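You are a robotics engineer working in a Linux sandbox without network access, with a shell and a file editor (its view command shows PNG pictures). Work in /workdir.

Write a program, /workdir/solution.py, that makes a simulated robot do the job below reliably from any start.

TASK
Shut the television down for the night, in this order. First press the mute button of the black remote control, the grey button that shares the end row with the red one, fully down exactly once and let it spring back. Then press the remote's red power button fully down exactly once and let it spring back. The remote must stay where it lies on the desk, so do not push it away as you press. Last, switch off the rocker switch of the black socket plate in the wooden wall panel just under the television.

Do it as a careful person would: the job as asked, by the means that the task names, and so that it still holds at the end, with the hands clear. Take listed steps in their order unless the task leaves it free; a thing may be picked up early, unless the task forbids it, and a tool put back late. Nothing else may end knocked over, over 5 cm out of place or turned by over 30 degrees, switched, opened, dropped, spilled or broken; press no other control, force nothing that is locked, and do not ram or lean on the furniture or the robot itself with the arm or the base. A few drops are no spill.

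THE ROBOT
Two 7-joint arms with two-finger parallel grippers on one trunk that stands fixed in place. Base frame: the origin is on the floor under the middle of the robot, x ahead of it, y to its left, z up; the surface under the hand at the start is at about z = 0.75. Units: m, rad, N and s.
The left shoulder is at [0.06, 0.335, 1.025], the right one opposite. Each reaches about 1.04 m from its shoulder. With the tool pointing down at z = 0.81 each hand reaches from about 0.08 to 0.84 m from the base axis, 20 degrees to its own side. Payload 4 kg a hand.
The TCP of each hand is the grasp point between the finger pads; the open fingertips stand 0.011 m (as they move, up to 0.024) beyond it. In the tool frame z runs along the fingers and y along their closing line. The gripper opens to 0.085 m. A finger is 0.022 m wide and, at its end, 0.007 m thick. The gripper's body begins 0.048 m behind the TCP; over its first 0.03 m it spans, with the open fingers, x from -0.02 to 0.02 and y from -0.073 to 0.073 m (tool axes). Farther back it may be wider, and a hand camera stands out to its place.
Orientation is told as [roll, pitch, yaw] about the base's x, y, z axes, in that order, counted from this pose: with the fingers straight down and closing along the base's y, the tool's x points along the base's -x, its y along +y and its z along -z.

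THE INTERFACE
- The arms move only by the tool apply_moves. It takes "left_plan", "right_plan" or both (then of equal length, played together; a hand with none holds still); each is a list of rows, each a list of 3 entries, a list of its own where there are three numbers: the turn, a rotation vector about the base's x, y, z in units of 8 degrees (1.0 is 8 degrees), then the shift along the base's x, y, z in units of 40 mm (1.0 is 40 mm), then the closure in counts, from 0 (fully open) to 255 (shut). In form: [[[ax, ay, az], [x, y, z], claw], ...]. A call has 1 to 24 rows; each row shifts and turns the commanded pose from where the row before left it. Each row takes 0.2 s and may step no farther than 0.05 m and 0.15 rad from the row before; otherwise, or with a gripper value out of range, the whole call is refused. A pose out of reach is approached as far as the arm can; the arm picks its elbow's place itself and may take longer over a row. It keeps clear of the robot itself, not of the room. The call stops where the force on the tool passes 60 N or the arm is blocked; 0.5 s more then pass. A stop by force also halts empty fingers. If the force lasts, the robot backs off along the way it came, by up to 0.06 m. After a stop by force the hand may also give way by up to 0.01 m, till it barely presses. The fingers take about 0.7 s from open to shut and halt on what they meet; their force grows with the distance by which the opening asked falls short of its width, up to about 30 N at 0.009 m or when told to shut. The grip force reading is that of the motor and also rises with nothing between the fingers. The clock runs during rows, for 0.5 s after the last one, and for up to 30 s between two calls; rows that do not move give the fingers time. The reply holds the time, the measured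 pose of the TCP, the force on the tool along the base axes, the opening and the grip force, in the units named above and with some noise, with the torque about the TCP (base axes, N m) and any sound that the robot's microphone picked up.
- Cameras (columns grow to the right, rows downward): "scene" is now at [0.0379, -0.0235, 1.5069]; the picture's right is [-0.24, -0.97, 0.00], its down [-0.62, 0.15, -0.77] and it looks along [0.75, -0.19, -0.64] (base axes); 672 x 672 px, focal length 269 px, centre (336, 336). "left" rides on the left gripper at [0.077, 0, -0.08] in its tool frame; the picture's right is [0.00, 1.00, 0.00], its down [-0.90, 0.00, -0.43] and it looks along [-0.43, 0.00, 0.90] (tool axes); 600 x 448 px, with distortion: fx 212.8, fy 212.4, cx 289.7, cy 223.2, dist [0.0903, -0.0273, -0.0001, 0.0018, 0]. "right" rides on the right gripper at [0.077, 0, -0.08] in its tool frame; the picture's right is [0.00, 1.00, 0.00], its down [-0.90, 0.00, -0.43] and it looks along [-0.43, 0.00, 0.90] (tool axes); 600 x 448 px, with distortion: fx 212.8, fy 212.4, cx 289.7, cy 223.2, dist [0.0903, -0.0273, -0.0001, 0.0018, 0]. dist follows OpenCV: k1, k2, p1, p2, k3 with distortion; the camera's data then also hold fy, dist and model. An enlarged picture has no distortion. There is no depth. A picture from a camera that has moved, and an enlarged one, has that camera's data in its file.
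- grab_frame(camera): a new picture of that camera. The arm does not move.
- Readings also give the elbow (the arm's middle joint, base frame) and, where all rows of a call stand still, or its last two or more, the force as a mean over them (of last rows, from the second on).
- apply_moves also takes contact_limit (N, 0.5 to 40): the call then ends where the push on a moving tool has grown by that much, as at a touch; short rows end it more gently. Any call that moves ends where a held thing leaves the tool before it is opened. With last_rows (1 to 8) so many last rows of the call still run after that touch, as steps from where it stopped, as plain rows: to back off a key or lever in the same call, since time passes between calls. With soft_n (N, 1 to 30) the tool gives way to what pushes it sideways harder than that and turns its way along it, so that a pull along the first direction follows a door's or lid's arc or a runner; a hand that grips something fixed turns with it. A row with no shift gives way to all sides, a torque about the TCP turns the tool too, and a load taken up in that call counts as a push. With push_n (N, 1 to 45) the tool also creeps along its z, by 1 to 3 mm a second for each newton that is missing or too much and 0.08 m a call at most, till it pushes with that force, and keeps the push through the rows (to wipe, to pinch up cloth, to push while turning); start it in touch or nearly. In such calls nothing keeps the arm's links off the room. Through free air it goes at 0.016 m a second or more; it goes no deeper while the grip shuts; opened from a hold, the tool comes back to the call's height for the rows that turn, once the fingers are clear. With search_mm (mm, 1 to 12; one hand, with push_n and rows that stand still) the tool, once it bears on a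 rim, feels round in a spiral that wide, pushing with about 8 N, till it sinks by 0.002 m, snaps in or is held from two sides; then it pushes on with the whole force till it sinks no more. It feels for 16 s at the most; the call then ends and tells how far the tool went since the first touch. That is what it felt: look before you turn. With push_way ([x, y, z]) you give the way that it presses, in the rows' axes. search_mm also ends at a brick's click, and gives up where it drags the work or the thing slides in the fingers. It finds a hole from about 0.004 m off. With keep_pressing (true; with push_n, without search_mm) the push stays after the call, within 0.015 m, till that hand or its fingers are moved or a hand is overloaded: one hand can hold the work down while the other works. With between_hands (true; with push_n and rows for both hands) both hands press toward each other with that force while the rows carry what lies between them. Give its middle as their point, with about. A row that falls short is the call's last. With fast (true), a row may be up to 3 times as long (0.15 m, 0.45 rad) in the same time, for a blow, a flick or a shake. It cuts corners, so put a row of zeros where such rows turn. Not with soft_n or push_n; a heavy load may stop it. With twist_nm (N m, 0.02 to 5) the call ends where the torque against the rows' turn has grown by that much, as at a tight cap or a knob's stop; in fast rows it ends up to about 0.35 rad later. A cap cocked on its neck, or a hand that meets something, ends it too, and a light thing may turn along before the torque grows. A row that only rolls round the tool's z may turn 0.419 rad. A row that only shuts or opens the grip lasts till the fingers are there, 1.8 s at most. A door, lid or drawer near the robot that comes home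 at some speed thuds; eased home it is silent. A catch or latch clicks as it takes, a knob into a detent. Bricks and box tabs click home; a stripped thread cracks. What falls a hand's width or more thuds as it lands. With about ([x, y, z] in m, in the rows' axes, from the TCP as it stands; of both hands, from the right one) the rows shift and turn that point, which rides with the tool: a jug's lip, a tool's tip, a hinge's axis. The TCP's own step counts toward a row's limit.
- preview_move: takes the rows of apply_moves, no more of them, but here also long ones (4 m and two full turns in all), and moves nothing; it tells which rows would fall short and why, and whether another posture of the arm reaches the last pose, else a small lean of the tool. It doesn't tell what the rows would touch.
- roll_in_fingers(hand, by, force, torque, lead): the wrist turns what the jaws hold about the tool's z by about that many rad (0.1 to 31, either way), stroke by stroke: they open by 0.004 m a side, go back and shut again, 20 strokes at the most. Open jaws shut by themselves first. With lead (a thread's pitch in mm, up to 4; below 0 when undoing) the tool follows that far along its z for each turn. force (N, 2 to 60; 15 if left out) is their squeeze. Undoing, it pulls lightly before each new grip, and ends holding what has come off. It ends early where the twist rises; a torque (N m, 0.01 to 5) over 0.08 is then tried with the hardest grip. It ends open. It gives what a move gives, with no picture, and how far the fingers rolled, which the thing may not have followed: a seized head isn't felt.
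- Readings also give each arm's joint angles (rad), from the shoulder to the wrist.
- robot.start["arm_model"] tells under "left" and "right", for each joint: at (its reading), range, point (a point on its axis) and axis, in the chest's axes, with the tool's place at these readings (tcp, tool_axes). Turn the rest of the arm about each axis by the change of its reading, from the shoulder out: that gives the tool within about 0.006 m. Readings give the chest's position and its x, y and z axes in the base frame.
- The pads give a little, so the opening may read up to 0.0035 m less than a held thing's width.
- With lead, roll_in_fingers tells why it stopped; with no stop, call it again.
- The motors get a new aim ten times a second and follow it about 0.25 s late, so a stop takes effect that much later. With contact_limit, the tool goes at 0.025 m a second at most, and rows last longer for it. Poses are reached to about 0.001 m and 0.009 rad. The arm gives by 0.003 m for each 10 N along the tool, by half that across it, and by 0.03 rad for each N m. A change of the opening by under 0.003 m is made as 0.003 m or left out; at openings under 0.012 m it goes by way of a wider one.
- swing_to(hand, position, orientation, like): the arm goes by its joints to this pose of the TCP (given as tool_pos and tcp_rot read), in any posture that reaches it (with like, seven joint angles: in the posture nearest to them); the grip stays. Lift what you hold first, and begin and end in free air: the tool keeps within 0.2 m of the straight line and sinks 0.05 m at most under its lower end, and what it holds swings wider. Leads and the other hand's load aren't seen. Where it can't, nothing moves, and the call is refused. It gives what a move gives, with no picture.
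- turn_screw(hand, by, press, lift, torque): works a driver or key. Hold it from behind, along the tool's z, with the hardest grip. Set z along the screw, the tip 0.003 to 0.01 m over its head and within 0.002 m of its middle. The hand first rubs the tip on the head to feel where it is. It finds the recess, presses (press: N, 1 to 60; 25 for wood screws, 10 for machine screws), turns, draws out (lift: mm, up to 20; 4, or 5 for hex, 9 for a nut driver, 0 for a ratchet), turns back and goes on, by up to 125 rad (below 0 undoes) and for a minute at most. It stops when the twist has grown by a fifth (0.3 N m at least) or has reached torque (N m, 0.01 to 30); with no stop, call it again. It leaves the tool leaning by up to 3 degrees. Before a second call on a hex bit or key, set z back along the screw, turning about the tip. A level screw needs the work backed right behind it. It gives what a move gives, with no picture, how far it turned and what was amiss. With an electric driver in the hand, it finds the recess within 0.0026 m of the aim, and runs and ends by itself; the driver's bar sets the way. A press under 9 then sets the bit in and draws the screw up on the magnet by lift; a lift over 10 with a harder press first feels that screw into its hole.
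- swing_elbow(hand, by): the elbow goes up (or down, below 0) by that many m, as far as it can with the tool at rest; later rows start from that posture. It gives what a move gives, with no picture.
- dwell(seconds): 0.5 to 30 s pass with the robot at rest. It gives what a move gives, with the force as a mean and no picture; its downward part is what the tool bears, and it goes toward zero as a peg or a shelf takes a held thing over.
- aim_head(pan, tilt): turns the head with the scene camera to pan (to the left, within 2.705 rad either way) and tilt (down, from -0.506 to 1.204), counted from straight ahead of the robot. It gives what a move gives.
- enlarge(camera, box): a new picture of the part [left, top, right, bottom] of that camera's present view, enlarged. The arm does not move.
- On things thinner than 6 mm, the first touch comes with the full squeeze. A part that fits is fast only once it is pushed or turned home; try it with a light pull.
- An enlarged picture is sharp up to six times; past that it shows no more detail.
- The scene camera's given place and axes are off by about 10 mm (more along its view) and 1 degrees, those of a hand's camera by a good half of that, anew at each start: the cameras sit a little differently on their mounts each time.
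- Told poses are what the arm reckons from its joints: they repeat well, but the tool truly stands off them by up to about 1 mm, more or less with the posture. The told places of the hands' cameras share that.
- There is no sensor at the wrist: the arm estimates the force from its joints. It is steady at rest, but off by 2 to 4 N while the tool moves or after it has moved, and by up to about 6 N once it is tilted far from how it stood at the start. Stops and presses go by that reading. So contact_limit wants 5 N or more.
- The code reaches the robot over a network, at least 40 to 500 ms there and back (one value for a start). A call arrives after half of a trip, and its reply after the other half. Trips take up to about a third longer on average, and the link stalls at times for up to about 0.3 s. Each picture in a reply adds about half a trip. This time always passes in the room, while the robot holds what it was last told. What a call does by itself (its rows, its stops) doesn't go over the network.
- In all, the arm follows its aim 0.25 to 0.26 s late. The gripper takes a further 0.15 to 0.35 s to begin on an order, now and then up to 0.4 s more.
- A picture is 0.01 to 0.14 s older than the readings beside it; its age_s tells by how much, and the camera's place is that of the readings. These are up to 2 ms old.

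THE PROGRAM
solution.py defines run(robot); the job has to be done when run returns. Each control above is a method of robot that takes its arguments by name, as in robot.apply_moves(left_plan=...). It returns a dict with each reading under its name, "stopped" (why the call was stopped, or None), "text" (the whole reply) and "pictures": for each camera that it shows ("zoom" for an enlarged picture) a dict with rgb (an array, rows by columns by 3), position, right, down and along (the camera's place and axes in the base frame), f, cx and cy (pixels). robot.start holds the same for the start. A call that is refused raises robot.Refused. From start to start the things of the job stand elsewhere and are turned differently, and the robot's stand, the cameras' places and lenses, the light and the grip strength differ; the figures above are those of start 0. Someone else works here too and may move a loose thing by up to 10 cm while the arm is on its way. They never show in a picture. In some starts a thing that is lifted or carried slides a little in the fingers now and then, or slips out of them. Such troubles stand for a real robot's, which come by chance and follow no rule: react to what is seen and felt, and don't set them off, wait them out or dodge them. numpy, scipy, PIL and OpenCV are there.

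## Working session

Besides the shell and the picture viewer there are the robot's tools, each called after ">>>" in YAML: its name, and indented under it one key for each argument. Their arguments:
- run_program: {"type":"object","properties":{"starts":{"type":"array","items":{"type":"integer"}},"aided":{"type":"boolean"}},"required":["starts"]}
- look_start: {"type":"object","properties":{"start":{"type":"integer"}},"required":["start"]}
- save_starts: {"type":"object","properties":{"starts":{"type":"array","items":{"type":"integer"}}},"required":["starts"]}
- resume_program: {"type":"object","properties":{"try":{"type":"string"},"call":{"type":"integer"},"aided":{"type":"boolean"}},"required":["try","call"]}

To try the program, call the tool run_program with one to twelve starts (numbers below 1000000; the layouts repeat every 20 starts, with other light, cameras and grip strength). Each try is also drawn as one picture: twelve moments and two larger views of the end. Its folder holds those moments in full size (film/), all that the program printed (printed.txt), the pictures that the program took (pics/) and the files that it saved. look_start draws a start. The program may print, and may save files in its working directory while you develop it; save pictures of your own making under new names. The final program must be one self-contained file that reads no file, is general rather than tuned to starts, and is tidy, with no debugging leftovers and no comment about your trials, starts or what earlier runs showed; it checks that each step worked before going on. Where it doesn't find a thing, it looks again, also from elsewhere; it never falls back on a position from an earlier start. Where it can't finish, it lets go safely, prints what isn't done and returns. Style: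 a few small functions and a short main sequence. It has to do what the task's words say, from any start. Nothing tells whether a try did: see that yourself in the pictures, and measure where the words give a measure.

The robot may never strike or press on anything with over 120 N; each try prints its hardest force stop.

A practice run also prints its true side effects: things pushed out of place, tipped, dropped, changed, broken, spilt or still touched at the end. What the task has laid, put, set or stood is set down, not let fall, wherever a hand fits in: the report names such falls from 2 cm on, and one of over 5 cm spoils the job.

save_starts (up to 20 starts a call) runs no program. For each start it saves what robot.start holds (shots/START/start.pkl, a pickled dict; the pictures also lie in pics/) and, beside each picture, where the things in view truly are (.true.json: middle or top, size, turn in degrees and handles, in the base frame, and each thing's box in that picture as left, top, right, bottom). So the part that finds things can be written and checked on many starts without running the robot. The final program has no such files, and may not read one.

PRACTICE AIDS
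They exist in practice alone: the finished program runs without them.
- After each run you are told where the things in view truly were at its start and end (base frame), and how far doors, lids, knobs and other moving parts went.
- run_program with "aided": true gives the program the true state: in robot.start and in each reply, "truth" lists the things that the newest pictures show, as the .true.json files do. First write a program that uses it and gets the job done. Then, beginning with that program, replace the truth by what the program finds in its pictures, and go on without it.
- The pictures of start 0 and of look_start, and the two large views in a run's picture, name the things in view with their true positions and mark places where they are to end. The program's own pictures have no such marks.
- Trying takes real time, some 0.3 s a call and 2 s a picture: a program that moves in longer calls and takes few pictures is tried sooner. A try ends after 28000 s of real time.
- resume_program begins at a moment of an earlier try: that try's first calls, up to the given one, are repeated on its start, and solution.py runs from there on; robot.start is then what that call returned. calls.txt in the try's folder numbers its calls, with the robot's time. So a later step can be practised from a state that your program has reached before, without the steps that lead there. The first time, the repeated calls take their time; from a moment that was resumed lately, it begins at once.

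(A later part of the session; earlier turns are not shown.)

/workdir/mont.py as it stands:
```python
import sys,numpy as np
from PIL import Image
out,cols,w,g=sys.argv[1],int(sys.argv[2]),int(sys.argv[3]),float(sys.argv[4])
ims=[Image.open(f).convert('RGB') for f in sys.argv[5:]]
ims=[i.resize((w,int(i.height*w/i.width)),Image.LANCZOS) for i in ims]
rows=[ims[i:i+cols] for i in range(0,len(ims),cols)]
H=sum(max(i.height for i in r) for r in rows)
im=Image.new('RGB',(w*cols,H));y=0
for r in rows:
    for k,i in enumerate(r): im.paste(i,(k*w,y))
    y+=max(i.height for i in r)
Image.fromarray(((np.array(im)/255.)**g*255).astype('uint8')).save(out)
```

View /workdir/pics/a.png

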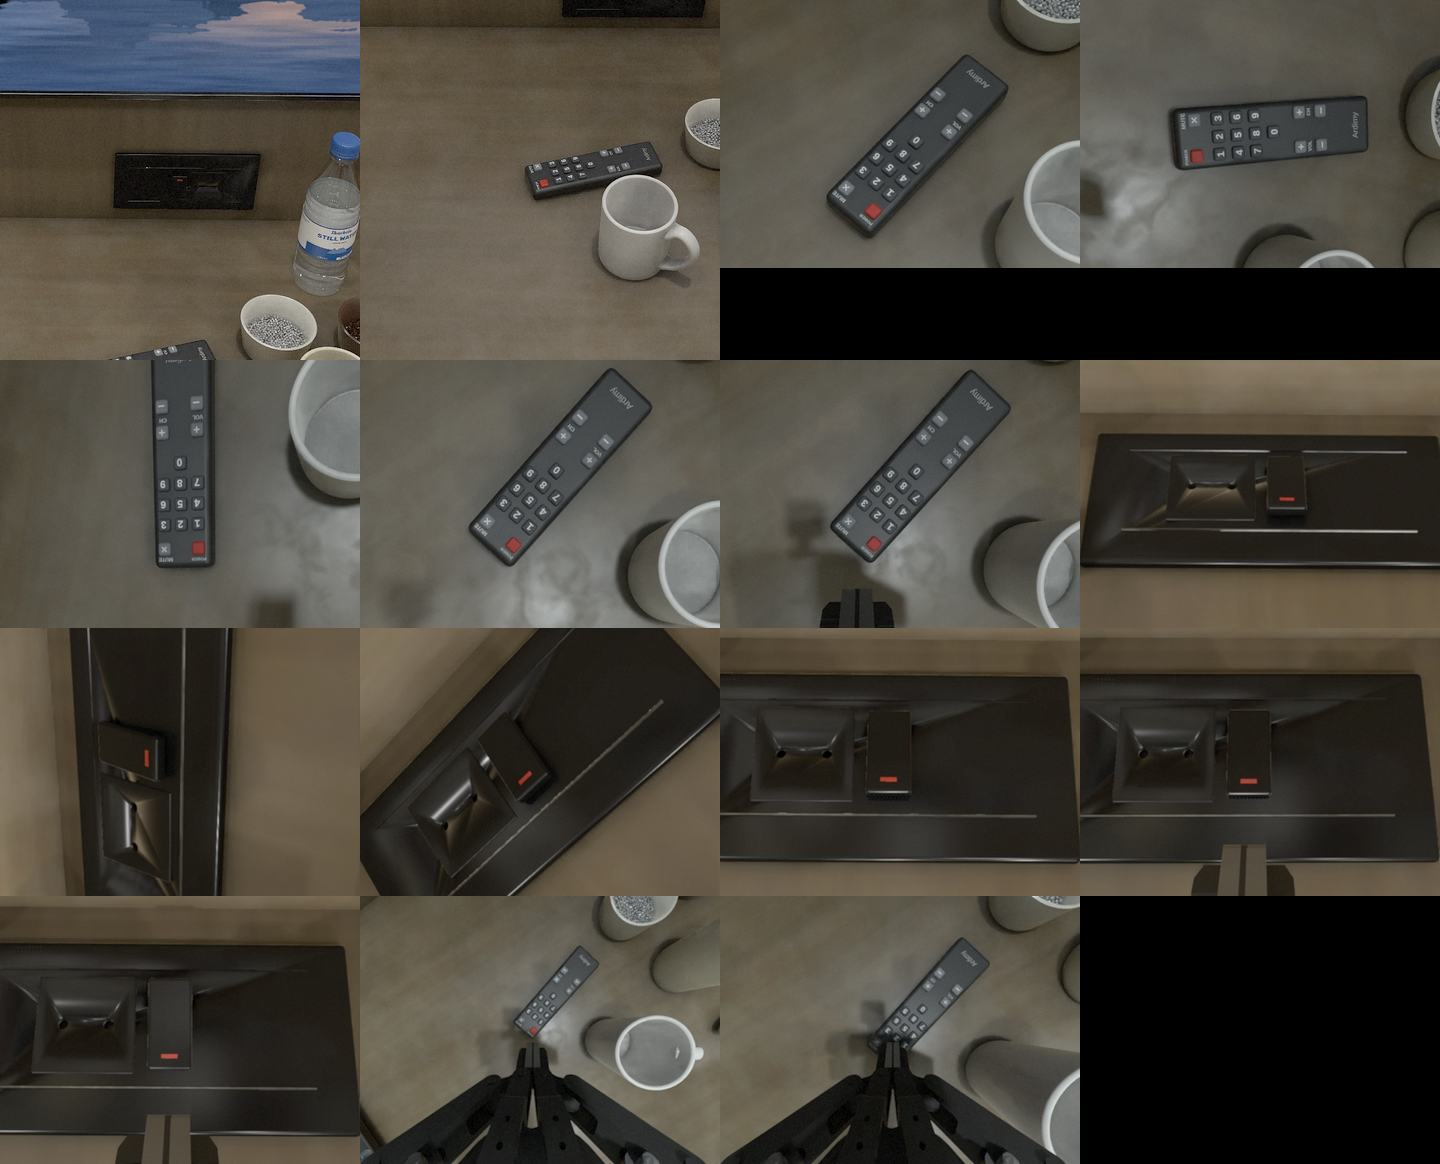

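>>> run_program:
  starts: [11,15,18,19,17,2]

```text
start 11: the program ran to its end; ended at 111 s after 73 calls; force stops 0; side effects: none; picture: runs/005_start11/film.png
truly, at the start (base frame, m): remote mute button middle [0.765, 0.103, 0.769], slid to -0.0 (shut 0.0, open 0.002); remote power button middle [0.764, 0.128, 0.769], slid to -0.0 (shut 0.0, open 0.002); spare socket switch middle [0.941, -0.153, 0.814], turned to 14.0 degrees (shut 0.0, open 14.0); television remote middle [0.702, 0.113, 0.759], turned -88.0 degrees; mug middle [0.56, -0.145, 0.792], turned -125.0 degrees; spray bottle middle [0.615, 0.314, 0.853], turned -165.0 degrees; mug middle [0.6, -0.285, 0.792], turned -140.0 degrees; remote volume down button middle [0.668, 0.124, 0.769], slid to -0.0 (shut 0.0, open 0.002); remote channel down button middle [0.669, 0.099, 0.769], slid to -0.0 (shut 0.0, open 0.002); remote volume up button middle [0.685, 0.125, 0.769], slid to -0.0 (shut 0.0, open 0.002); teaspoon middle [0.5, -0.345, 0.757], turned 94.0 degrees; remote channel up button middle [0.686, 0.1, 0.769], slid to -0.0 (shut 0.0, open 0.002); teaspoon middle [0.455, -0.35, 0.757], turned 98.0 degrees; remote number zero button middle [0.706, 0.113, 0.769], slid to -0.0 (shut 0.0, open 0.002); remote number seven button middle [0.72, 0.126, 0.769], slid to -0.0 (shut 0.0, open 0.002); remote number eight button middle [0.72, 0.114, 0.769], slid to -0.0 (shut 0.0, open 0.002)
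truly, at the end (base frame, m): remote mute button middle [0.765, 0.103, 0.769], slid to -0.0 (shut 0.0, open 0.002); remote power button middle [0.764, 0.128, 0.769], slid to -0.0 (shut 0.0, open 0.002); spare socket switch middle [0.941, -0.153, 0.814], turned to 14.0 degrees (shut 0.0, open 14.0); television remote middle [0.702, 0.113, 0.759], turned -88.0 degrees; used tea bag middle [0.445, -0.525, 0.759]; tea bag dish middle [0.445, -0.525, 0.758], turned -90.0 degrees; coaster middle [0.33, -0.32, 0.753], turned -78.0 degrees; teaspoon middle [0.455, -0.35, 0.757], turned 98.0 degrees; tea caddy lid middle [0.587, -0.515, 0.791], turned to -0.0 degrees (shut 0.0, open 100.0); teaspoon middle [0.5, -0.345, 0.757], turned 94.0 degrees; tea caddy middle [0.59, -0.515, 0.768], turned -90.0 degrees
truly, parts that move: remote mute button slides from 0 (shut) to 2 (open) mm: -0 at the start, -0 to -0 on the way, -0 at the end; remote power button slides from 0 (shut) to 2 (open) mm: -0 at the start, -0 to -0 on the way, -0 at the end; spare socket switch turns from 0 (shut) to 14 (open) degrees: 14 at the start, 14 to 14 on the way, 14 at the end; remote volume down button slides from 0 (shut) to 2 (open) mm: -0 at the start, -0 to -0 on the way, -0 at the end; remote channel down button slides from 0 (shut) to 2 (open) mm: -0 at the start, -0 to -0 on the way, -0 at the end; remote volume up button slides from 0 (shut) to 2 (open) mm: -0 at the start, -0 to -0 on the way, -0 at the end; remote channel up button slides from 0 (shut) to 2 (open) mm: -0 at the start, -0 to -0 on the way, -0 at the end; remote number zero button slides from 0 (shut) to 2 (open) mm: -0 at the start, -0 to -0 on the way, -0 at the end
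   match 0.79
   guess [0.77  0.118 0.771 4.765] left [163.  22.   0.]
   match 0.78
   view 16 [ 773.1  130.7  778.2 4754.2] [ -0.6  -0.9   3.6 -14.4  17.1  -4. ] 0.35 [ 0.   0.2 -0.3  1.9  0.2  0.4 -0.1]
   match 0.59
   view 13 [ 763.5  120.5  781.6 4752.4] [-11.1  -4.4   9.8  -9.5  12.2  -5.4] 0.36 [ 0.2  0.6 -0.1  1.2  0.   1.  -0.8]
   match 0.8
   view 16 [ 765.   116.5  774.7 4724.4] [ -9.1  -4.3   2.3 -11.9   4.4 -31.6] 0.37 [ 0.1  0.6 -0.4  1.2  0.3  1.   0.6]
   match 0.73
   view 14 [ 765.2  116.5  774.6 4729.5] [ -9.1  -5.8   1.8 -16.3   3.4 -25.8] 0.38 [ 0.2  0.6 -0.2  1.2  0.2  1.  -0.1]
   match 0.63
trying again: too little of the thing shows
   match 0.76
   guess [0.769 0.118 0.771 4.765] left [163.  22.   0.]
   match 0.79
   view 16 [ 774.   130.1  778.8 4753.6] [ -0.6  -0.9   3.6 -17.9  17.1  -4.2] 0.35 [ 0.   0.2 -0.3  1.9  0.2  0.4 -0.1]
   match 0.58
   view 13 [ 762.9  121.   781.8 4753.1] [-11.1  -5.2  10.  -10.6  13.5  -4.9] 0.36 [ 0.2  0.6 -0.1  1.2  0.   1.  -0.8]
   match 0.8
   view 16 [ 765.5  116.6  773.9 4739.4] [-11.9  -3.7   1.6 -11.5   9.2 -16.5] 0.38 [ 0.1  0.6 -0.4  1.2  0.3  1.   0.6]
   match 0.73
   view 14 [ 765.7  116.5  773.8 4744.3] [-10.8  -4.3   1.4 -13.3   5.2 -11.1] 0.38 [ 0.2  0.6 -0.2  1.2  0.2  1.  -0.1]
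   match 0.64
trying again: too little of the thing shows
   match 0.78
   guess [0.769 0.118 0.771 4.765] left [163.  22.   0.]
   match 0.79
   view 16 [ 773.6  130.4  778.3 4754.6] [ -0.6  -0.9   3.5 -16.7  16.5  -4.1] 0.35 [ 0.   0.2 -0.3  1.9  0.1  0.4 -0.1]
   match 0.59
   view 13 [ 763.5  120.6  781.4 4752.6] [-10.5  -4.8   9.5 -11.1  10.5  -5.1] 0.36 [ 0.2  0.6 -0.   1.2  0.   1.  -0.8]
   match 0.8
   view 16 [ 765.6  116.1  773.6 4733.2] [-10.2  -4.    1.2 -12.8   4.3 -22.6] 0.37 [ 0.1  0.6 -0.4  1.2  0.3  1.   0.6]
   match 0.71
   view 14 [ 765.8  116.1  773.4 4738.7] [ -8.   -4.3   1.1 -13.7  -2.6 -17. ] 0.39 [ 0.2  0.6 -0.2  1.2  0.1  1.  -0.1]
   match 0.62
not done: the mute button, the power button, the socket switch (too little of the thing shows)

start 15: the program ran to its end; ended at 94 s after 72 calls; force stops 0; side effects: none; picture: runs/005_start15/film.png
truly, at the start (base frame, m): remote mute button middle [0.352, 0.255, 0.769], slid to -0.0 (shut 0.0, open 0.002); remote power button middle [0.35, 0.23, 0.769], slid to -0.0 (shut 0.0, open 0.002); spare socket switch middle [0.941, -0.153, 0.814], turned to 14.0 degrees (shut 0.0, open 14.0); television remote middle [0.415, 0.237, 0.759], turned 85.0 degrees; spray bottle middle [0.615, 0.314, 0.853], turned -165.0 degrees; mug middle [0.56, -0.145, 0.792], turned -125.0 degrees; remote channel down button middle [0.449, 0.247, 0.769], slid to -0.0 (shut 0.0, open 0.002); remote channel up button middle [0.432, 0.248, 0.769], slid to -0.0 (shut 0.0, open 0.002); remote volume down button middle [0.447, 0.222, 0.769], slid to -0.0 (shut 0.0, open 0.002); remote volume up button middle [0.43, 0.223, 0.769], slid to -0.0 (shut 0.0, open 0.002); mug middle [0.6, -0.285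, 0.792], turned -140.0 degrees; red cloth middle [0.632, 0.419, 0.761], its own corners [[0.575, 0.364, 0.756], [0.559, 0.376, 0.757], [0.694, 0.379, 0.759], [0.708, 0.386, 0.756]], 43% lying open; remote number zero button middle [0.41, 0.238, 0.769], slid to -0.0 (shut 0.0, open 0.002); tray middle [0.66, 0.383, 0.759], turned -93.0 degrees; remote number nine button middle [0.397, 0.251, 0.769], slid to -0.0 (shut 0.0, open 0.002); remote number eight button middle [0.396, 0.239, 0.769], slid to -0.0 (shut 0.0, open 0.002)
truly, at the end (base frame, m): remote mute button middle [0.352, 0.254, 0.769], slid to -0.0 (shut 0.0, open 0.002); remote power button middle [0.35, 0.229, 0.769], slid to -0.0 (shut 0.0, open 0.002); spare socket switch middle [0.941, -0.153, 0.814], turned to -0.0 degrees (shut 0.0, open 14.0); television remote middle [0.414, 0.237, 0.759], turned 85.0 degrees; used tea bag middle [0.445, -0.525, 0.759]; tea bag dish middle [0.445, -0.525, 0.758], turned -90.0 degrees; coaster middle [0.33, -0.32, 0.753], turned -78.0 degrees; teaspoon middle [0.455, -0.35, 0.757], turned 98.0 degrees; tea caddy lid middle [0.587, -0.515, 0.791], turned to -0.0 degrees (shut 0.0, open 100.0); remote number three button middle [0.369, 0.253, 0.769], slid to -0.0 (shut 0.0, open 0.002); remote number six button middle [0.383, 0.252, 0.769], slid to -0.0 (shut 0.0, open 0.002); remote number nine button middle [0.397, 0.251, 0.769], slid to -0.0 (shut 0.0, open 0.002); remote number two button middle [0.368, 0.24, 0.769], slid to -0.0 (shut 0.0, open 0.002); remote number five button middle [0.382, 0.239, 0.769], slid to -0.0 (shut 0.0, open 0.002); remote number eight button middle [0.396, 0.238, 0.769], slid to -0.0 (shut 0.0, open 0.002); remote number one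 button middle [0.367, 0.228, 0.769], slid to -0.0 (shut 0.0, open 0.002)
truly, parts that move: remote mute button slides from 0 (shut) to 2 (open) mm: -0 at the start, -0 to 2 on the way, -0 at the end; remote power button slides from 0 (shut) to 2 (open) mm: -0 at the start, -0 to 2 on the way, -0 at the end; spare socket switch turns from 0 (shut) to 14 (open) degrees: 14 at the start, -0 to 14 on the way, -0 at the end; remote channel down button slides from 0 (shut) to 2 (open) mm: -0 at the start, -0 to -0 on the way, -0 at the end; remote channel up button slides from 0 (shut) to 2 (open) mm: -0 at the start, -0 to -0 on the way, -0 at the end; remote volume down button slides from 0 (shut) to 2 (open) mm: -0 at the start, -0 to -0 on the way, -0 at the end; remote volume up button slides from 0 (shut) to 2 (open) mm: -0 at the start, -0 to -0 on the way, -0 at the end; remote number zero button slides from 0 (shut) to 2 (open) mm: -0 at the start, -0 to -0 on the way, -0 at the end
   match 0.83
   guess [0.357 0.244 0.771 1.484] right [-117.   22.    0.]
   match 0.82
   view 16 [ 349.4  239.8  765.1 1478.6] [-0.2  0.1  1.2 -3.2  5.8 -1.4] 0.19 [-1.4 -0.1 -2.4  2.1 -0.3  0.3  0.4]
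   match 0.76
   view 16 [ 351.9  238.6  771.5 1482.3] [-0.1  1.5  5.1 -5.1 -1.8 -0.9] 0.3 [-1.5 -0.5 -2.2  1.6 -0.6  0.9 -0.3]
   match 0.81
   view 16 [ 351.5  240.7  767.6 1487.7] [-1.1  3.7  1.6 -1.4  2.9  5. ] 0.31 [-1.7 -0.4 -2.6  1.6 -0.3  0.9  1.1]
   match 0.77
   view 16 [ 351.5  240.8  767.3 1489.1] [-0.8  4.6  1.3  0.7  1.8  6.1] 0.3 [-1.6 -0.4 -2.4  1.6 -0.5  0.9  0.4]
   match 0.74
   view 16 [ 351.3  240.6  767.9 1487.6] [-0.8  3.   1.3 -3.2  2.   4.6] 0.3 [-1.7 -0.7 -2.5  1.6 -0.7  0.7  0.6]
   confirm {2: 0.4, 5: 0.5, 6: 0.3, 8: 0.3, 9: 0.2, 10: 0.3, 11: 0.5, 12: 0.4, 13: 0.1, 14: 0.8, 15: 0.9}
   confirm {2: 0.6, 7: 0.3, 8: 0.3, 10: 0.7, 11: 0.2, 12: 0.5, 13: 0.2, 14: 1.0, 15: 1.0}
   push 10.0 [ 0.4  0.5 -6.2] [-0.5 -2.3  5. ] True [351.6 253.5 767.3]
   push 11.5 [ 0.6  0.9 -6.4] [-1.  -3.1  7.9] True [351.8 253.9 767.1]
   push 13.0 [ 0.7  1.1 -6.4] [-0.1 -2.3  8.6] True [351.9 254.1 767.1]
mute button pressed
   confirm {1: 0.3, 2: 0.1, 3: 0.4, 4: 0.2, 5: 0.3, 6: 0.4, 7: 0.3, 8: 0.1, 9: 0.6, 10: 0.2, 11: 0.2, 12: 0.6, 13: 0.3, 14: 0.6, 15: 0.6}
   confirm {2: 0.3, 6: 0.2, 8: 0.4, 9: 0.5, 10: 0.3, 11: 0.3, 12: 0.4, 13: 0.3, 14: 0.6, 15: 0.6}
   push 10.0 [ 0.4  0.9 -6.7] [-0.1  0.   6.2] True [350.3 228.3 767.1]
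   push 11.5 [ 0.6  1.1 -6.8] [ 0.2 -0.3  8.9] True [350.5 228.5 767. ]
power button pressed
   plate [ 0.924 -0.152  0.825  0.   ] right [  0. -50.   0.]
   view 1 [ 932.5 -152.3  835.1   -0. ] [-0.   0.5  0.1 -0.6 -0.  -0. ] 0.0 [-0.1  0.8 -1.1  1.1  1.1  1.2  2.3]
   view 1 [ 928.8 -151.2  835.2    0. ] [-0.9  2.2  0.4 -2.3 -0.6 -0.1] 0.0 [-0.   0.8 -0.7  1.5  1.6  0.7 -0. ]
   view 1 [ 934.9 -152.8  827.9    0. ] [ 0.4  3.   0.7 -3.7  0.2 -0. ] 0.01 [ 0.   0.8 -0.6  1.5  1.7  0.6  0.7]
   view 1 [ 935.3 -153.1  827.5   -0. ] [ 0.2  2.6  1.5 -4.5  1.4  0.5] 0.12 [ 0.   0.8 -0.5  1.5  1.7  0.6  1.5]
   view 1 [ 935.9 -153.1  827.     0. ] [-0.1  3.3 -1.  -3.6  2.   1.5] 0.14 [ 0.1  1.  -0.5  1.3  1.7  0.5  1.6]
   push 11.0 [10.2 -0.2 -0.1] [-5.6 -2.2  1.9] True [ 938.5 -153.5  826.9]
   push 12.5 [10.2 -0.  -0.2] [-8.4 -2.6  2.4] True [ 938.5 -153.4  826.8]
   after [0.00171831 1.48104175]
socket switched off

start 18: the program ran to its end; ended at 24 s after 16 calls; force stops 0; side effects: none; picture: runs/005_start18/film.png
truly, at the start (base frame, m): spare socket switch middle [0.941, -0.153, 0.814], turned to 14.0 degrees (shut 0.0, open 14.0); television remote middle [0.284, -0.007, 0.759], turned 80.0 degrees; tea caddy lid middle [0.587, -0.515, 0.791], turned to -0.0 degrees (shut 0.0, open 100.0); mug middle [0.6, -0.285, 0.792], turned -140.0 degrees; teaspoon middle [0.5, -0.345, 0.757], turned 94.0 degrees; teaspoon middle [0.455, -0.35, 0.757], turned 98.0 degrees; spray bottle middle [0.615, 0.314, 0.853], turned -165.0 degrees; tea caddy middle [0.59, -0.515, 0.768], turned -90.0 degrees; used tea bag middle [0.445, -0.525, 0.759]; tea bag dish middle [0.445, -0.525, 0.758], turned -90.0 degrees; instant coffee pot middle [0.725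, -0.355, 0.771], turned -90.0 degrees; lid middle [0.83, -0.43, 0.96], turned -110.0 degrees; lid middle [0.835, -0.32, 0.96], turned -80.0 degrees; coaster middle [0.33, -0.32, 0.753], turned -78.0 degrees; mug middle [0.56, -0.145, 0.792], turned -125.0 degrees; sugar pot middle [0.725, -0.245, 0.771], turned -90.0 degrees
truly, at the end (base frame, m): remote mute button middle [0.223, 0.017, 0.769], slid to -0.0 (shut 0.0, open 0.002); remote power button middle [0.219, -0.008, 0.769], slid to -0.0 (shut 0.0, open 0.002); spare socket switch middle [0.941, -0.153, 0.814], turned to 14.0 degrees (shut 0.0, open 14.0); television remote middle [0.284, -0.007, 0.759], turned 80.0 degrees; remote number three button middle [0.24, 0.014, 0.769], slid to -0.0 (shut 0.0, open 0.002); remote number six button middle [0.254, 0.011, 0.769], slid to -0.0 (shut 0.0, open 0.002); remote number nine button middle [0.268, 0.009, 0.769], slid to -0.0 (shut 0.0, open 0.002); remote number two button middle [0.238, 0.002, 0.769], slid to -0.0 (shut 0.0, open 0.002); remote number five button middle [0.252, -0.001, 0.769], slid to -0.0 (shut 0.0, open 0.002); remote number eight button middle [0.265, -0.003, 0.769], slid to -0.0 (shut 0.0, open 0.002); remote number zero button middle [0.279, -0.006, 0.769], slid to -0.0 (shut 0.0, open 0.002); remote number one button middle [0.236, -0.011, 0.769], slid to -0.0 (shut 0.0, open 0.002); remote number four button middle [0.249, -0.013, 0.769], slid to -0.0 (shut 0.0, open 0.002); remote channel up button middle [0.302, 0.003, 0.769], slid to -0.0 (shut 0.0, open 0.002); remote number seven button middle [0.263, -0.016, 0.769], slid to -0.0 (shut 0.0, open 0.002); remote channel down button middle [0.319, 0.0, 0.769], slid to -0.0 (shut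 0.0, open 0.002)
truly, parts that move: spare socket switch turns from 0 (shut) to 14 (open) degrees: 14 at the start, 14 to 14 on the way, 14 at the end; tea caddy lid turns from 0 (shut) to 100 (open) degrees: -0 at the start, -0 to -0 on the way, -0 at the end; remote mute button slides from 0 (shut) to 2 (open) mm: -0 at the start, -0 to -0 on the way, -0 at the end; remote power button slides from 0 (shut) to 2 (open) mm: -0 at the start, -0 to -0 on the way, -0 at the end; remote number three button slides from 0 (shut) to 2 (open) mm: -0 at the start, -0 to -0 on the way, -0 at the end; remote number two button slides from 0 (shut) to 2 (open) mm: -0 at the start, -0 to -0 on the way, -0 at the end; remote number one button slides from 0 (shut) to 2 (open) mm: -0 at the start, -0 to -0 on the way, -0 at the end; remote number six button slides from 0 (shut) to 2 (open) mm: -0 at the start, -0 to -0 on the way, -0 at the end
   match 0.7
   guess [ 2.210e-01 -1.000e-03  7.710e-01  1.396e+00] right [64. 22.  0.]
   match 0.69
   view 16 [ 221.8   -5.7  774.8 1409.6] [-0.1 -1.1  4.7 -2.2 10.5  3.7] 0.37 [ 2.   0.6  1.5  1.6 -0.5  1.6 -2.5]
trying again: the right hand did not reach [0.262 0.078 1.005]
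not done: the mute button, the power button, the socket switch (row 1 steps farther than a row can; nothing moved)

start 19: the program ran to its end; ended at 106 s after 73 calls; force stops 0; side effects: none; picture: runs/005_start19/film.png
truly, at the start (base frame, m): remote mute button middle [0.734, -0.037, 0.769], slid to -0.0 (shut 0.0, open 0.002); spare socket switch middle [0.941, -0.153, 0.814], turned to 14.0 degrees (shut 0.0, open 14.0); television remote middle [0.67, -0.026, 0.759], turned -89.0 degrees; spray bottle middle [0.615, 0.314, 0.853], turned -165.0 degrees; mug middle [0.56, -0.145, 0.792], turned -125.0 degrees; mug middle [0.6, -0.285, 0.792], turned -140.0 degrees; teaspoon middle [0.5, -0.345, 0.757], turned 94.0 degrees; teaspoon middle [0.455, -0.35, 0.757], turned 98.0 degrees; tray middle [0.66, 0.383, 0.759], turned -93.0 degrees; red cloth middle [0.632, 0.419, 0.761], its own corners [[0.575, 0.364, 0.756], [0.559, 0.376, 0.757], [0.694, 0.379, 0.759], [0.708, 0.386, 0.756]], 43% lying open; remote volume down button middle [0.637, -0.014, 0.769], slid to -0.0 (shut 0.0, open 0.002); remote volume up button middle [0.654, -0.014, 0.769], slid to -0.0 (shut 0.0, open 0.002); remote channel down button middle [0.637, -0.039, 0.769], slid to -0.0 (shut 0.0, open 0.002); coaster middle [0.33, -0.32, 0.753], turned -78.0 degrees; remote number seven button middle [0.689, -0.013, 0.769], slid to -0.0 (shut 0.0, open 0.002); remote channel up button middle [0.654, -0.039, 0.769], slid to -0.0 (shut 0.0, open 0.002)
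truly, at the end (base frame, m): remote mute button middle [0.734, -0.037, 0.769], slid to -0.0 (shut 0.0, open 0.002); remote power button middle [0.734, -0.012, 0.769], slid to -0.0 (shut 0.0, open 0.002); spare socket switch middle [0.941, -0.153, 0.814], turned to 14.0 degrees (shut 0.0, open 14.0); television remote middle [0.67, -0.026, 0.759], turned -89.0 degrees; used tea bag middle [0.445, -0.525, 0.759]; tea bag dish middle [0.445, -0.525, 0.758], turned -90.0 degrees; coaster middle [0.33, -0.32, 0.753], turned -78.0 degrees; teaspoon middle [0.455, -0.35, 0.757], turned 98.0 degrees; tea caddy lid middle [0.587, -0.515, 0.791], turned to -0.0 degrees (shut 0.0, open 100.0); teaspoon middle [0.5, -0.345, 0.757], turned 94.0 degrees; tea caddy middle [0.59, -0.515, 0.768], turned -90.0 degrees
truly, parts that move: remote mute button slides from 0 (shut) to 2 (open) mm: -0 at the start, -0 to -0 on the way, -0 at the end; spare socket switch turns from 0 (shut) to 14 (open) degrees: 14 at the start, 14 to 14 on the way, 14 at the end; remote volume down button slides from 0 (shut) to 2 (open) mm: -0 at the start, -0 to -0 on the way, -0 at the end; remote volume up button slides from 0 (shut) to 2 (open) mm: -0 at the start, -0 to -0 on the way, -0 at the end; remote channel down button slides from 0 (shut) to 2 (open) mm: -0 at the start, -0 to -0 on the way, -0 at the end; remote number seven button slides from 0 (shut) to 2 (open) mm: -0 at the start, -0 to -0 on the way, -0 at the end; remote channel up button slides from 0 (shut) to 2 (open) mm: -0 at the start, -0 to -0 on the way, -0 at the end; remote number zero button slides from 0 (shut) to 2 (open) mm: -0 at the start, -0 to -0 on the way, -0 at the end
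   match 0.75
   guess [ 0.744 -0.012  0.771  4.765] right [-155.   22.    0.]
   match 0.71
   view 15 [ 738.7  -19.8  772.4 4748.5] [  0.2  -0.1   2.  -17.2  -1.2   0.3] 0.27 [ 0.2  0.3 -0.2  1.8  0.2  0.4 -0.2]
   match 0.71
   view 14 [ 736.2  -23.4  770.2 4746.8] [ -1.3  -2.5   2.  -12.5  -2.9  -0.5] 0.28 [ 0.4  0.6 -0.   1.2  0.   1.  -0.8]
   match 0.78
   view 16 [ 734.8  -25.   773.  4751. ] [ -4.9  -4.1   4.6 -13.5   3.3   1.8] 0.32 [ 0.2  0.6 -0.4  1.2  0.3  1.   0.6]
   match 0.74
   view 14 [ 734.9  -25.1  772.9 4754.8] [ -4.6  -3.7   4.9 -12.3   1.6   5.9] 0.33 [ 0.3  0.6 -0.2  1.2  0.1  1.  -0.1]
   match 0.51
trying again: too little of the thing shows
   match 0.73
   guess [ 0.744 -0.012  0.771  4.765] right [-155.   22.    0.]
   match 0.72
   view 15 [ 738.1  -19.1  771.6 4747.3] [  0.2   0.    1.5 -16.2   0.6  -0. ] 0.24 [ 0.2  0.3 -0.2  1.8  0.2  0.4 -0.1]
   match 0.71
   view 14 [ 735.7  -23.1  769.3 4746.5] [ -2.2  -3.1   1.3 -13.    0.3  -0.9] 0.25 [ 0.4  0.6 -0.   1.2  0.   1.  -0.8]
   match 0.78
   view 16 [ 734.7  -25.   772.7 4745.6] [ -2.7  -3.9   4.4 -12.7  -1.5  -3.8] 0.32 [ 0.2  0.6 -0.4  1.2  0.3  1.   0.6]
   match 0.74
   view 14 [ 734.7  -25.   772.5 4747.1] [ -2.7  -3.3   4.6 -10.9  -1.8  -2.3] 0.32 [ 0.3  0.6 -0.2  1.2  0.1  1.  -0.1]
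   match 0.5
trying again: too little of the thing shows
   match 0.75
   guess [ 0.744 -0.012  0.771  4.765] right [-155.   22.    0.]
   match 0.71
   view 15 [ 738.2  -19.8  771.9 4748. ] [  0.2  -0.1   2.  -15.5  -1.1   0.4] 0.27 [ 0.2  0.3 -0.2  1.8  0.2  0.4 -0.1]
   match 0.71
   view 14 [ 735.8  -23.2  770.2 4747.2] [ -1.5  -2.8   2.2 -12.4  -1.9   0. ] 0.28 [ 0.4  0.6 -0.   1.2 -0.   1.  -0.8]
   match 0.78
   view 16 [ 734.7  -24.9  773.2 4748.3] [ -3.5  -3.9   4.7 -12.8   0.3  -0.7] 0.31 [ 0.2  0.6 -0.4  1.2  0.3  1.   0.6]
   match 0.76
   view 14 [ 734.7  -24.9  773.  4747.9] [ -3.7  -3.7   5.  -12.1   1.2  -1.3] 0.32 [ 0.3  0.6 -0.2  1.2  0.1  1.  -0.1]
   match 0.49
not done: the mute button, the power button, the socket switch (too little of the thing shows)

start 17: the program ran to its end; ended at 100 s after 67 calls; force stops 0; side effects: none; picture: runs/005_start17/film.png
truly, at the start (base frame, m): remote mute button middle [0.411, -0.204, 0.769], slid to -0.0 (shut 0.0, open 0.002); remote power button middle [0.434, -0.195, 0.769], slid to -0.0 (shut 0.0, open 0.002); spare socket switch middle [0.941, -0.153, 0.814], turned to 14.0 degrees (shut 0.0, open 14.0); television remote middle [0.399, -0.14, 0.759], turned -158.0 degrees; remote volume down button middle [0.398, -0.105, 0.769], slid to -0.0 (shut 0.0, open 0.002); remote volume up button middle [0.404, -0.12, 0.769], slid to -0.0 (shut 0.0, open 0.002); remote channel down button middle [0.375, -0.114, 0.769], slid to -0.0 (shut 0.0, open 0.002); remote channel up button middle [0.381, -0.13, 0.769], slid to -0.0 (shut 0.0, open 0.002); mug middle [0.56, -0.145, 0.792], turned -125.0 degrees; remote number zero button middle [0.401, -0.144, 0.769], slid to -0.0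 (shut 0.0, open 0.002); tea caddy lid middle [0.587, -0.515, 0.791], turned to -0.0 degrees (shut 0.0, open 100.0); teaspoon middle [0.455, -0.35, 0.757], turned 98.0 degrees; teaspoon middle [0.5, -0.345, 0.757], turned 94.0 degrees; remote number seven button middle [0.417, -0.153, 0.769], slid to -0.0 (shut 0.0, open 0.002); remote number eight button middle [0.406, -0.157, 0.769], slid to -0.0 (shut 0.0, open 0.002); remote number four button middle [0.423, -0.166, 0.769], slid to -0.0 (shut 0.0, open 0.002)
truly, at the end (base frame, m): remote mute button middle [0.411, -0.204, 0.769], slid to -0.0 (shut 0.0, open 0.002); remote power button middle [0.434, -0.195, 0.769], slid to -0.0 (shut 0.0, open 0.002); spare socket switch middle [0.941, -0.153, 0.814], turned to 14.0 degrees (shut 0.0, open 14.0); television remote middle [0.399, -0.14, 0.759], turned -158.0 degrees; used tea bag middle [0.445, -0.525, 0.759]; tea bag dish middle [0.445, -0.525, 0.758], turned -90.0 degrees; coaster middle [0.33, -0.32, 0.753], turned -78.0 degrees; teaspoon middle [0.455, -0.35, 0.757], turned 98.0 degrees; tea caddy lid middle [0.587, -0.515, 0.791], turned to -0.0 degrees (shut 0.0, open 100.0); teaspoon middle [0.5, -0.345, 0.757], turned 94.0 degrees; tea caddy middle [0.59, -0.515, 0.768], turned -90.0 degrees
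truly, parts that move: remote mute button slides from 0 (shut) to 2 (open) mm: -0 at the start, -0 to -0 on the way, -0 at the end; remote power button slides from 0 (shut) to 2 (open) mm: -0 at the start, -0 to -0 on the way, -0 at the end; spare socket switch turns from 0 (shut) to 14 (open) degrees: 14 at the start, 14 to 14 on the way, 14 at the end; remote volume down button slides from 0 (shut) to 2 (open) mm: -0 at the start, -0 to -0 on the way, -0 at the end; remote volume up button slides from 0 (shut) to 2 (open) mm: -0 at the start, -0 to -0 on the way, -0 at the end; remote channel down button slides from 0 (shut) to 2 (open) mm: -0 at the start, -0 to -0 on the way, -0 at the end; remote channel up button slides from 0 (shut) to 2 (open) mm: -0 at the start, -0 to -0 on the way, -0 at the end; remote number zero button slides from 0 (shut) to 2 (open) mm: -0 at the start, -0 to -0 on the way, -0 at the end
   match 0.61
   guess [ 0.407 -0.196  0.771  3.526] left [123.  22.   0.]
   match 0.58
   view 16 [ 427.7 -204.1  780.  3535.4] [-0.6 -1.1  1.5  6.2  0.8  0.4] 0.24 [ 0.7  0.8 -0.7  0.9  0.5  1.5 -0.2]
   match 0.6
   view 16 [ 418.6 -198.2  781.2 3534.1] [ -2.5 -10.2  -1.    8.1  -5.8  -3.7] 0.35 [ 0.6  0.4 -0.6  1.5  0.3  0.9 -1. ]
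   match 0.6
   view 14 [ 422.  -198.2  772.5 3526.2] [ -1.1  -6.9  -8.1   4.6   0.4 -10.6] 0.36 [ 0.3  0.5 -1.   1.6  0.6  1.   0.3]
   match 0.52
   view 13 [ 422.1 -198.2  772.4 3527.3] [-1.3 -6.5 -8.   5.4  0.7 -9.5] 0.37 [ 0.4  0.4 -0.8  1.6  0.4  0.9 -0.3]
   match 0.4
trying again: the remote is not where it was seen
   match 0.61
   guess [ 0.407 -0.196  0.771  3.526] left [123.  22.   0.]
   match 0.58
   view 16 [ 427.4 -203.9  779.6 3534.3] [-0.6 -1.   1.   7.5  0.5  0.2] 0.21 [ 1.3  0.8  0.8  0.9 -0.5  1.5  0.3]
   match 0.57
   view 16 [ 418.9 -198.5  780.4 3532.3] [-2.9 -9.2 -1.7  9.3 -4.1 -3.7] 0.32 [ 1.6  0.5  1.   1.6 -0.6  1.  -0.2]
   match 0.61
   view 14 [ 422.  -198.4  772.7 3524.4] [ -1.7  -6.9  -8.1   4.6   1.6 -11.3] 0.33 [ 1.5  0.3  0.7  1.6 -0.3  0.9  1.1]
   match 0.52
   view 13 [ 422.  -198.5  772.4 3526.5] [-1.9 -6.2 -8.1  6.   1.8 -8.8] 0.34 [ 1.5  0.4  0.8  1.6 -0.5  0.9  0.4]
   match 0.4
trying again: the remote is not where it was seen
   match 0.61
   guess [ 0.407 -0.196  0.771  3.526] left [123.  22.   0.]
   match 0.54
   view 16 [ 427.4 -203.7  780.3 3533.9] [-0.6 -1.1  1.4  7.2  0.7  0.4] 0.23 [ 1.4  0.8  1.   0.9 -0.7  1.6  0.4]
   match 0.6
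   view 16 [ 418.3 -197.9  781.6 3533.2] [ -2.4 -10.2  -0.9   9.   -6.5  -3.4] 0.35 [ 1.7  0.5  1.2  1.6 -0.8  1.1 -0.1]
   match 0.58
   view 14 [ 421.5 -197.8  773.6 3530.5] [-0.1 -7.8 -7.3  3.7 -4.4 -6.4] 0.35 [ 1.6  0.4  0.9  1.6 -0.5  0.9  1.2]
   match 0.52
   view 13 [ 421.6 -197.9  773.4 3531.1] [-0.1 -7.3 -7.3  4.9 -4.4 -5.3] 0.36 [ 1.7  0.5  1.1  1.6 -0.6  1.   0.5]
   match 0.4
not done: the mute button, the power button, the socket switch (the remote is not where it was seen)

start 2: the program ran to its end; ended at 133 s after 85 calls; force stops 0; side effects: none; picture: runs/005_start2/film.png
truly, at the start (base frame, m): remote mute button middle [0.696, 0.096, 0.769], slid to -0.0 (shut 0.0, open 0.002); remote power button middle [0.717, 0.11, 0.769], slid to -0.0 (shut 0.0, open 0.002); spare socket switch middle [0.991, -0.153, 0.814], turned to 14.0 degrees (shut 0.0, open 14.0); television remote middle [0.672, 0.157, 0.759], turned -148.0 degrees; mug middle [0.61, -0.145, 0.792], turned -125.0 degrees; teaspoon middle [0.505, -0.35, 0.757], turned 98.0 degrees; teaspoon middle [0.55, -0.345, 0.757], turned 94.0 degrees; mug middle [0.65, -0.285, 0.792], turned -140.0 degrees; spray trigger middle [0.686, 0.32, 0.917], turned to -0.0 degrees (shut 0.0, open 20.0); coaster middle [0.38, -0.32, 0.753], turned -78.0 degrees; remote channel down button middle [0.644, 0.179, 0.769], slid to -0.0 (shut 0.0, open 0.002); remote channel up button middle [0.653, 0.164, 0.769], slid to -0.0 (shut 0.0, open 0.002); spray bottle middle [0.665, 0.314, 0.853], turned -165.0 degrees; remote volume down button middle [0.665, 0.192, 0.769], slid to -0.0 (shut 0.0, open 0.002); remote volume up button middle [0.674, 0.178, 0.769], slid to -0.0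 (shut 0.0, open 0.002); remote number zero button middle [0.675, 0.153, 0.769], slid to -0.0 (shut 0.0, open 0.002)
truly, at the end (base frame, m): remote mute button middle [0.695, 0.097, 0.769], slid to -0.0 (shut 0.0, open 0.002); spare socket switch middle [0.991, -0.153, 0.814], turned to -0.0 degrees (shut 0.0, open 14.0); television remote middle [0.671, 0.158, 0.759], turned -148.0 degrees; used tea bag middle [0.495, -0.525, 0.759]; tea bag dish middle [0.495, -0.525, 0.758], turned -90.0 degrees; coaster middle [0.38, -0.32, 0.753], turned -78.0 degrees; teaspoon middle [0.505, -0.35, 0.757], turned 98.0 degrees
truly, parts that move: remote mute button slides from 0 (shut) to 2 (open) mm: -0 at the start, -0 to 2 on the way, -0 at the end; remote power button slides from 0 (shut) to 2 (open) mm: -0 at the start, -0 to 2 on the way, -0 at the end; spare socket switch turns from 0 (shut) to 14 (open) degrees: 14 at the start, 0 to 14 on the way, -0 at the end; spray trigger turns from 0 (shut) to 20 (open) degrees: -0 at the start, -0 to -0 on the way, -0 at the end; remote channel down button slides from 0 (shut) to 2 (open) mm: -0 at the start, -0 to -0 on the way, -0 at the end; remote channel up button slides from 0 (shut) to 2 (open) mm: -0 at the start, -0 to -0 on the way, -0 at the end; remote volume down button slides from 0 (shut) to 2 (open) mm: -0 at the start, -0 to -0 on the way, -0 at the end; remote volume up button slides from 0 (shut) to 2 (open) mm: -0 at the start, -0 to -0 on the way, -0 at the end
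.2  0.3 -0.1]
   match 0.6
   view 16 [ 703.5  106.2  776.  3709.7] [  1.7 -16.1  -0.5  -5.7  -8.7   2.4] 0.28 [ 0.2  0.5 -0.2  1.4  0.1  0.9 -0.9]
   match 0.8
   view 14 [ 704.3  104.4  772.3 3699.4] [  3.2 -14.3  -3.6  -2.2 -14.1  -7.2] 0.28 [-0.   0.5 -0.6  1.4  0.4  0.9  0.5]
   match 0.74
   view 16 [ 704.2  104.4  772.5 3702.1] [  4.1 -15.1  -3.7  -4.2 -16.8  -5.2] 0.28 [ 0.1  0.5 -0.4  1.4  0.2  0.9 -0.2]
   match 0.73
   view 8 [ 704.4  104.5  772.  3695.9] [ -3.6 -13.3  -4.6   0.2   5.1  -9. ] 0.38 [ 0.2  0.7 -0.3  1.5  0.3  0.6 -0.2]
   confirm {0: 0.6, 1: 0.6, 2: 0.5, 3: 0.5, 6: 0.2, 9: 1.2, 10: 0.6, 12: 0.8}
   confirm {3: 0.2}
   push 10.0 [-0.6 -0.2 -9.2] [0.2 0.2 1.2] True [693.9  96.7 769.3]
   push 11.5 [-0.6 -0.2 -9.5] [-0.3  0.5  2.8] True [693.9  96.7 769. ]
   push 13.0 [-0.5 -0.2 -9.6] [-0.9  0.8  4.3] True [694.1  96.6 768.9]
   push 14.5 [-0.3 -0.3 -9.7] [-1.8  1.1  6.9] True [694.3  96.5 768.8]
   push 16.0 [ 0.2 -0.5 -9.7] [-2.2  0.6  8. ] True [694.7  96.3 768.8]
   push 17.5 [ 0.4 -0.6 -9.7] [-2.2  0.8 10.1] True [694.9  96.3 768.8]
mute button pressed
   confirm {0: 1.4}
   confirm {}
   push 10.0 [ 0.4 -0.5 -9.5] [0.  0.3 3.1] True [715.7 109.3 769.1]
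   push 11.5 [ 0.4 -0.5 -9.6] [-0.5  0.5  4.7] True [715.7 109.2 769. ]
   push 13.0 [ 0.6 -0.6 -9.7] [-1.6  0.9  7.3] True [715.8 109.1 768.9]
   push 14.5 [ 0.8 -0.6 -9.8] [-1.9  0.1  8.4] True [716.  109.1 768.8]
power button pressed
   plate [ 0.963 -0.152  0.845  0.   ] right [  0. -50.   0.]
   view 1 [ 966.  -157.4  848.1    0. ] [-0.2  0.2  0.  -0.2 -0.2 -0. ] 0.0 [-0.1  0.9 -1.1  0.9  1.1  1.3  2.4]
   view 1 [ 976.5 -151.   836.7    0. ] [-4.9  0.9  0.2 -1.7 -4.7 -0.9] 0.01 [-0.   0.8 -0.7  1.4  1.6  0.7  0.1]
   view 1 [ 982.  -152.4  830.4    0. ] [-4.4  1.4  0.3 -2.6 -2.7 -0.1] 0.01 [ 0.   0.9 -0.7  1.3  1.6  0.6  0.9]
   view 1 [ 982.7 -152.8  829.6   -0. ] [-4.2  1.1 -0.  -3.9 -2.3 -1.3] 0.17 [ 0.   1.  -0.6  1.3  1.6  0.6  1.7]
   view 1 [ 983.2 -152.8  829.    -0. ] [-4.   1.9 -2.9 -3.4 -2.4 -1.3] 0.16 [ 0.   1.1 -0.6  1.1  1.6  0.6  1.8]
   push 11.0 [10.9  0.5  0.5] [-0.1 -0.3 -1.3] True [ 987.7 -152.8  829.4]
   push 12.5 [12.5  0.1  0.3] [-0.2 -0.8 -1.3] True [ 989.3 -153.2  829.2]
   push 14.0 [13.2 -0.1  0.8] [-1.5 -1.4 -0.7] True [ 990.  -153.4  829.7]
   push 15.5 [13.2 -0.1  0.8] [-6.9 -2.   0.8] True [ 990.  -153.4  829.7]
   push 17.0 [13.2 -0.1  0.8] [-12.7  -3.1   2.1] True [ 989.9 -153.4  829.8]
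   after [0.24843417 1.9882252 ]
socket switched off
```

```bash
cd /workdir; python3 mont.py pics/a.png 4 360 0.7 $(ls runs/005_start11/pics/*zoom.png | sed -n '4p;7p') $(ls runs/005_start19/pics/*zoom.png | sed -n '7p') $(ls runs/005_start17/pics/*zoom.png | sed -n '3p;4p;6p;7p') $(ls runs/005_start17/pics/*left.png | sed -n '6p')  $(ls runs/005_start18/film/* | tail -6 | head -4); tail -3 runs/005_start18/calls.txt; ls runs/005_start18/film
```

```text
13 19.9 s enlarge
14 22.1 s apply_moves
15 23.2 s apply_moves
00_0s.png
01_5s.png
02_5s.png
03_11s.png
04_11s.png
05_11s.png
06_11s.png
07_13s.png
08_13s.png
09_19s.png
10_19s.png
11_24s.png
```

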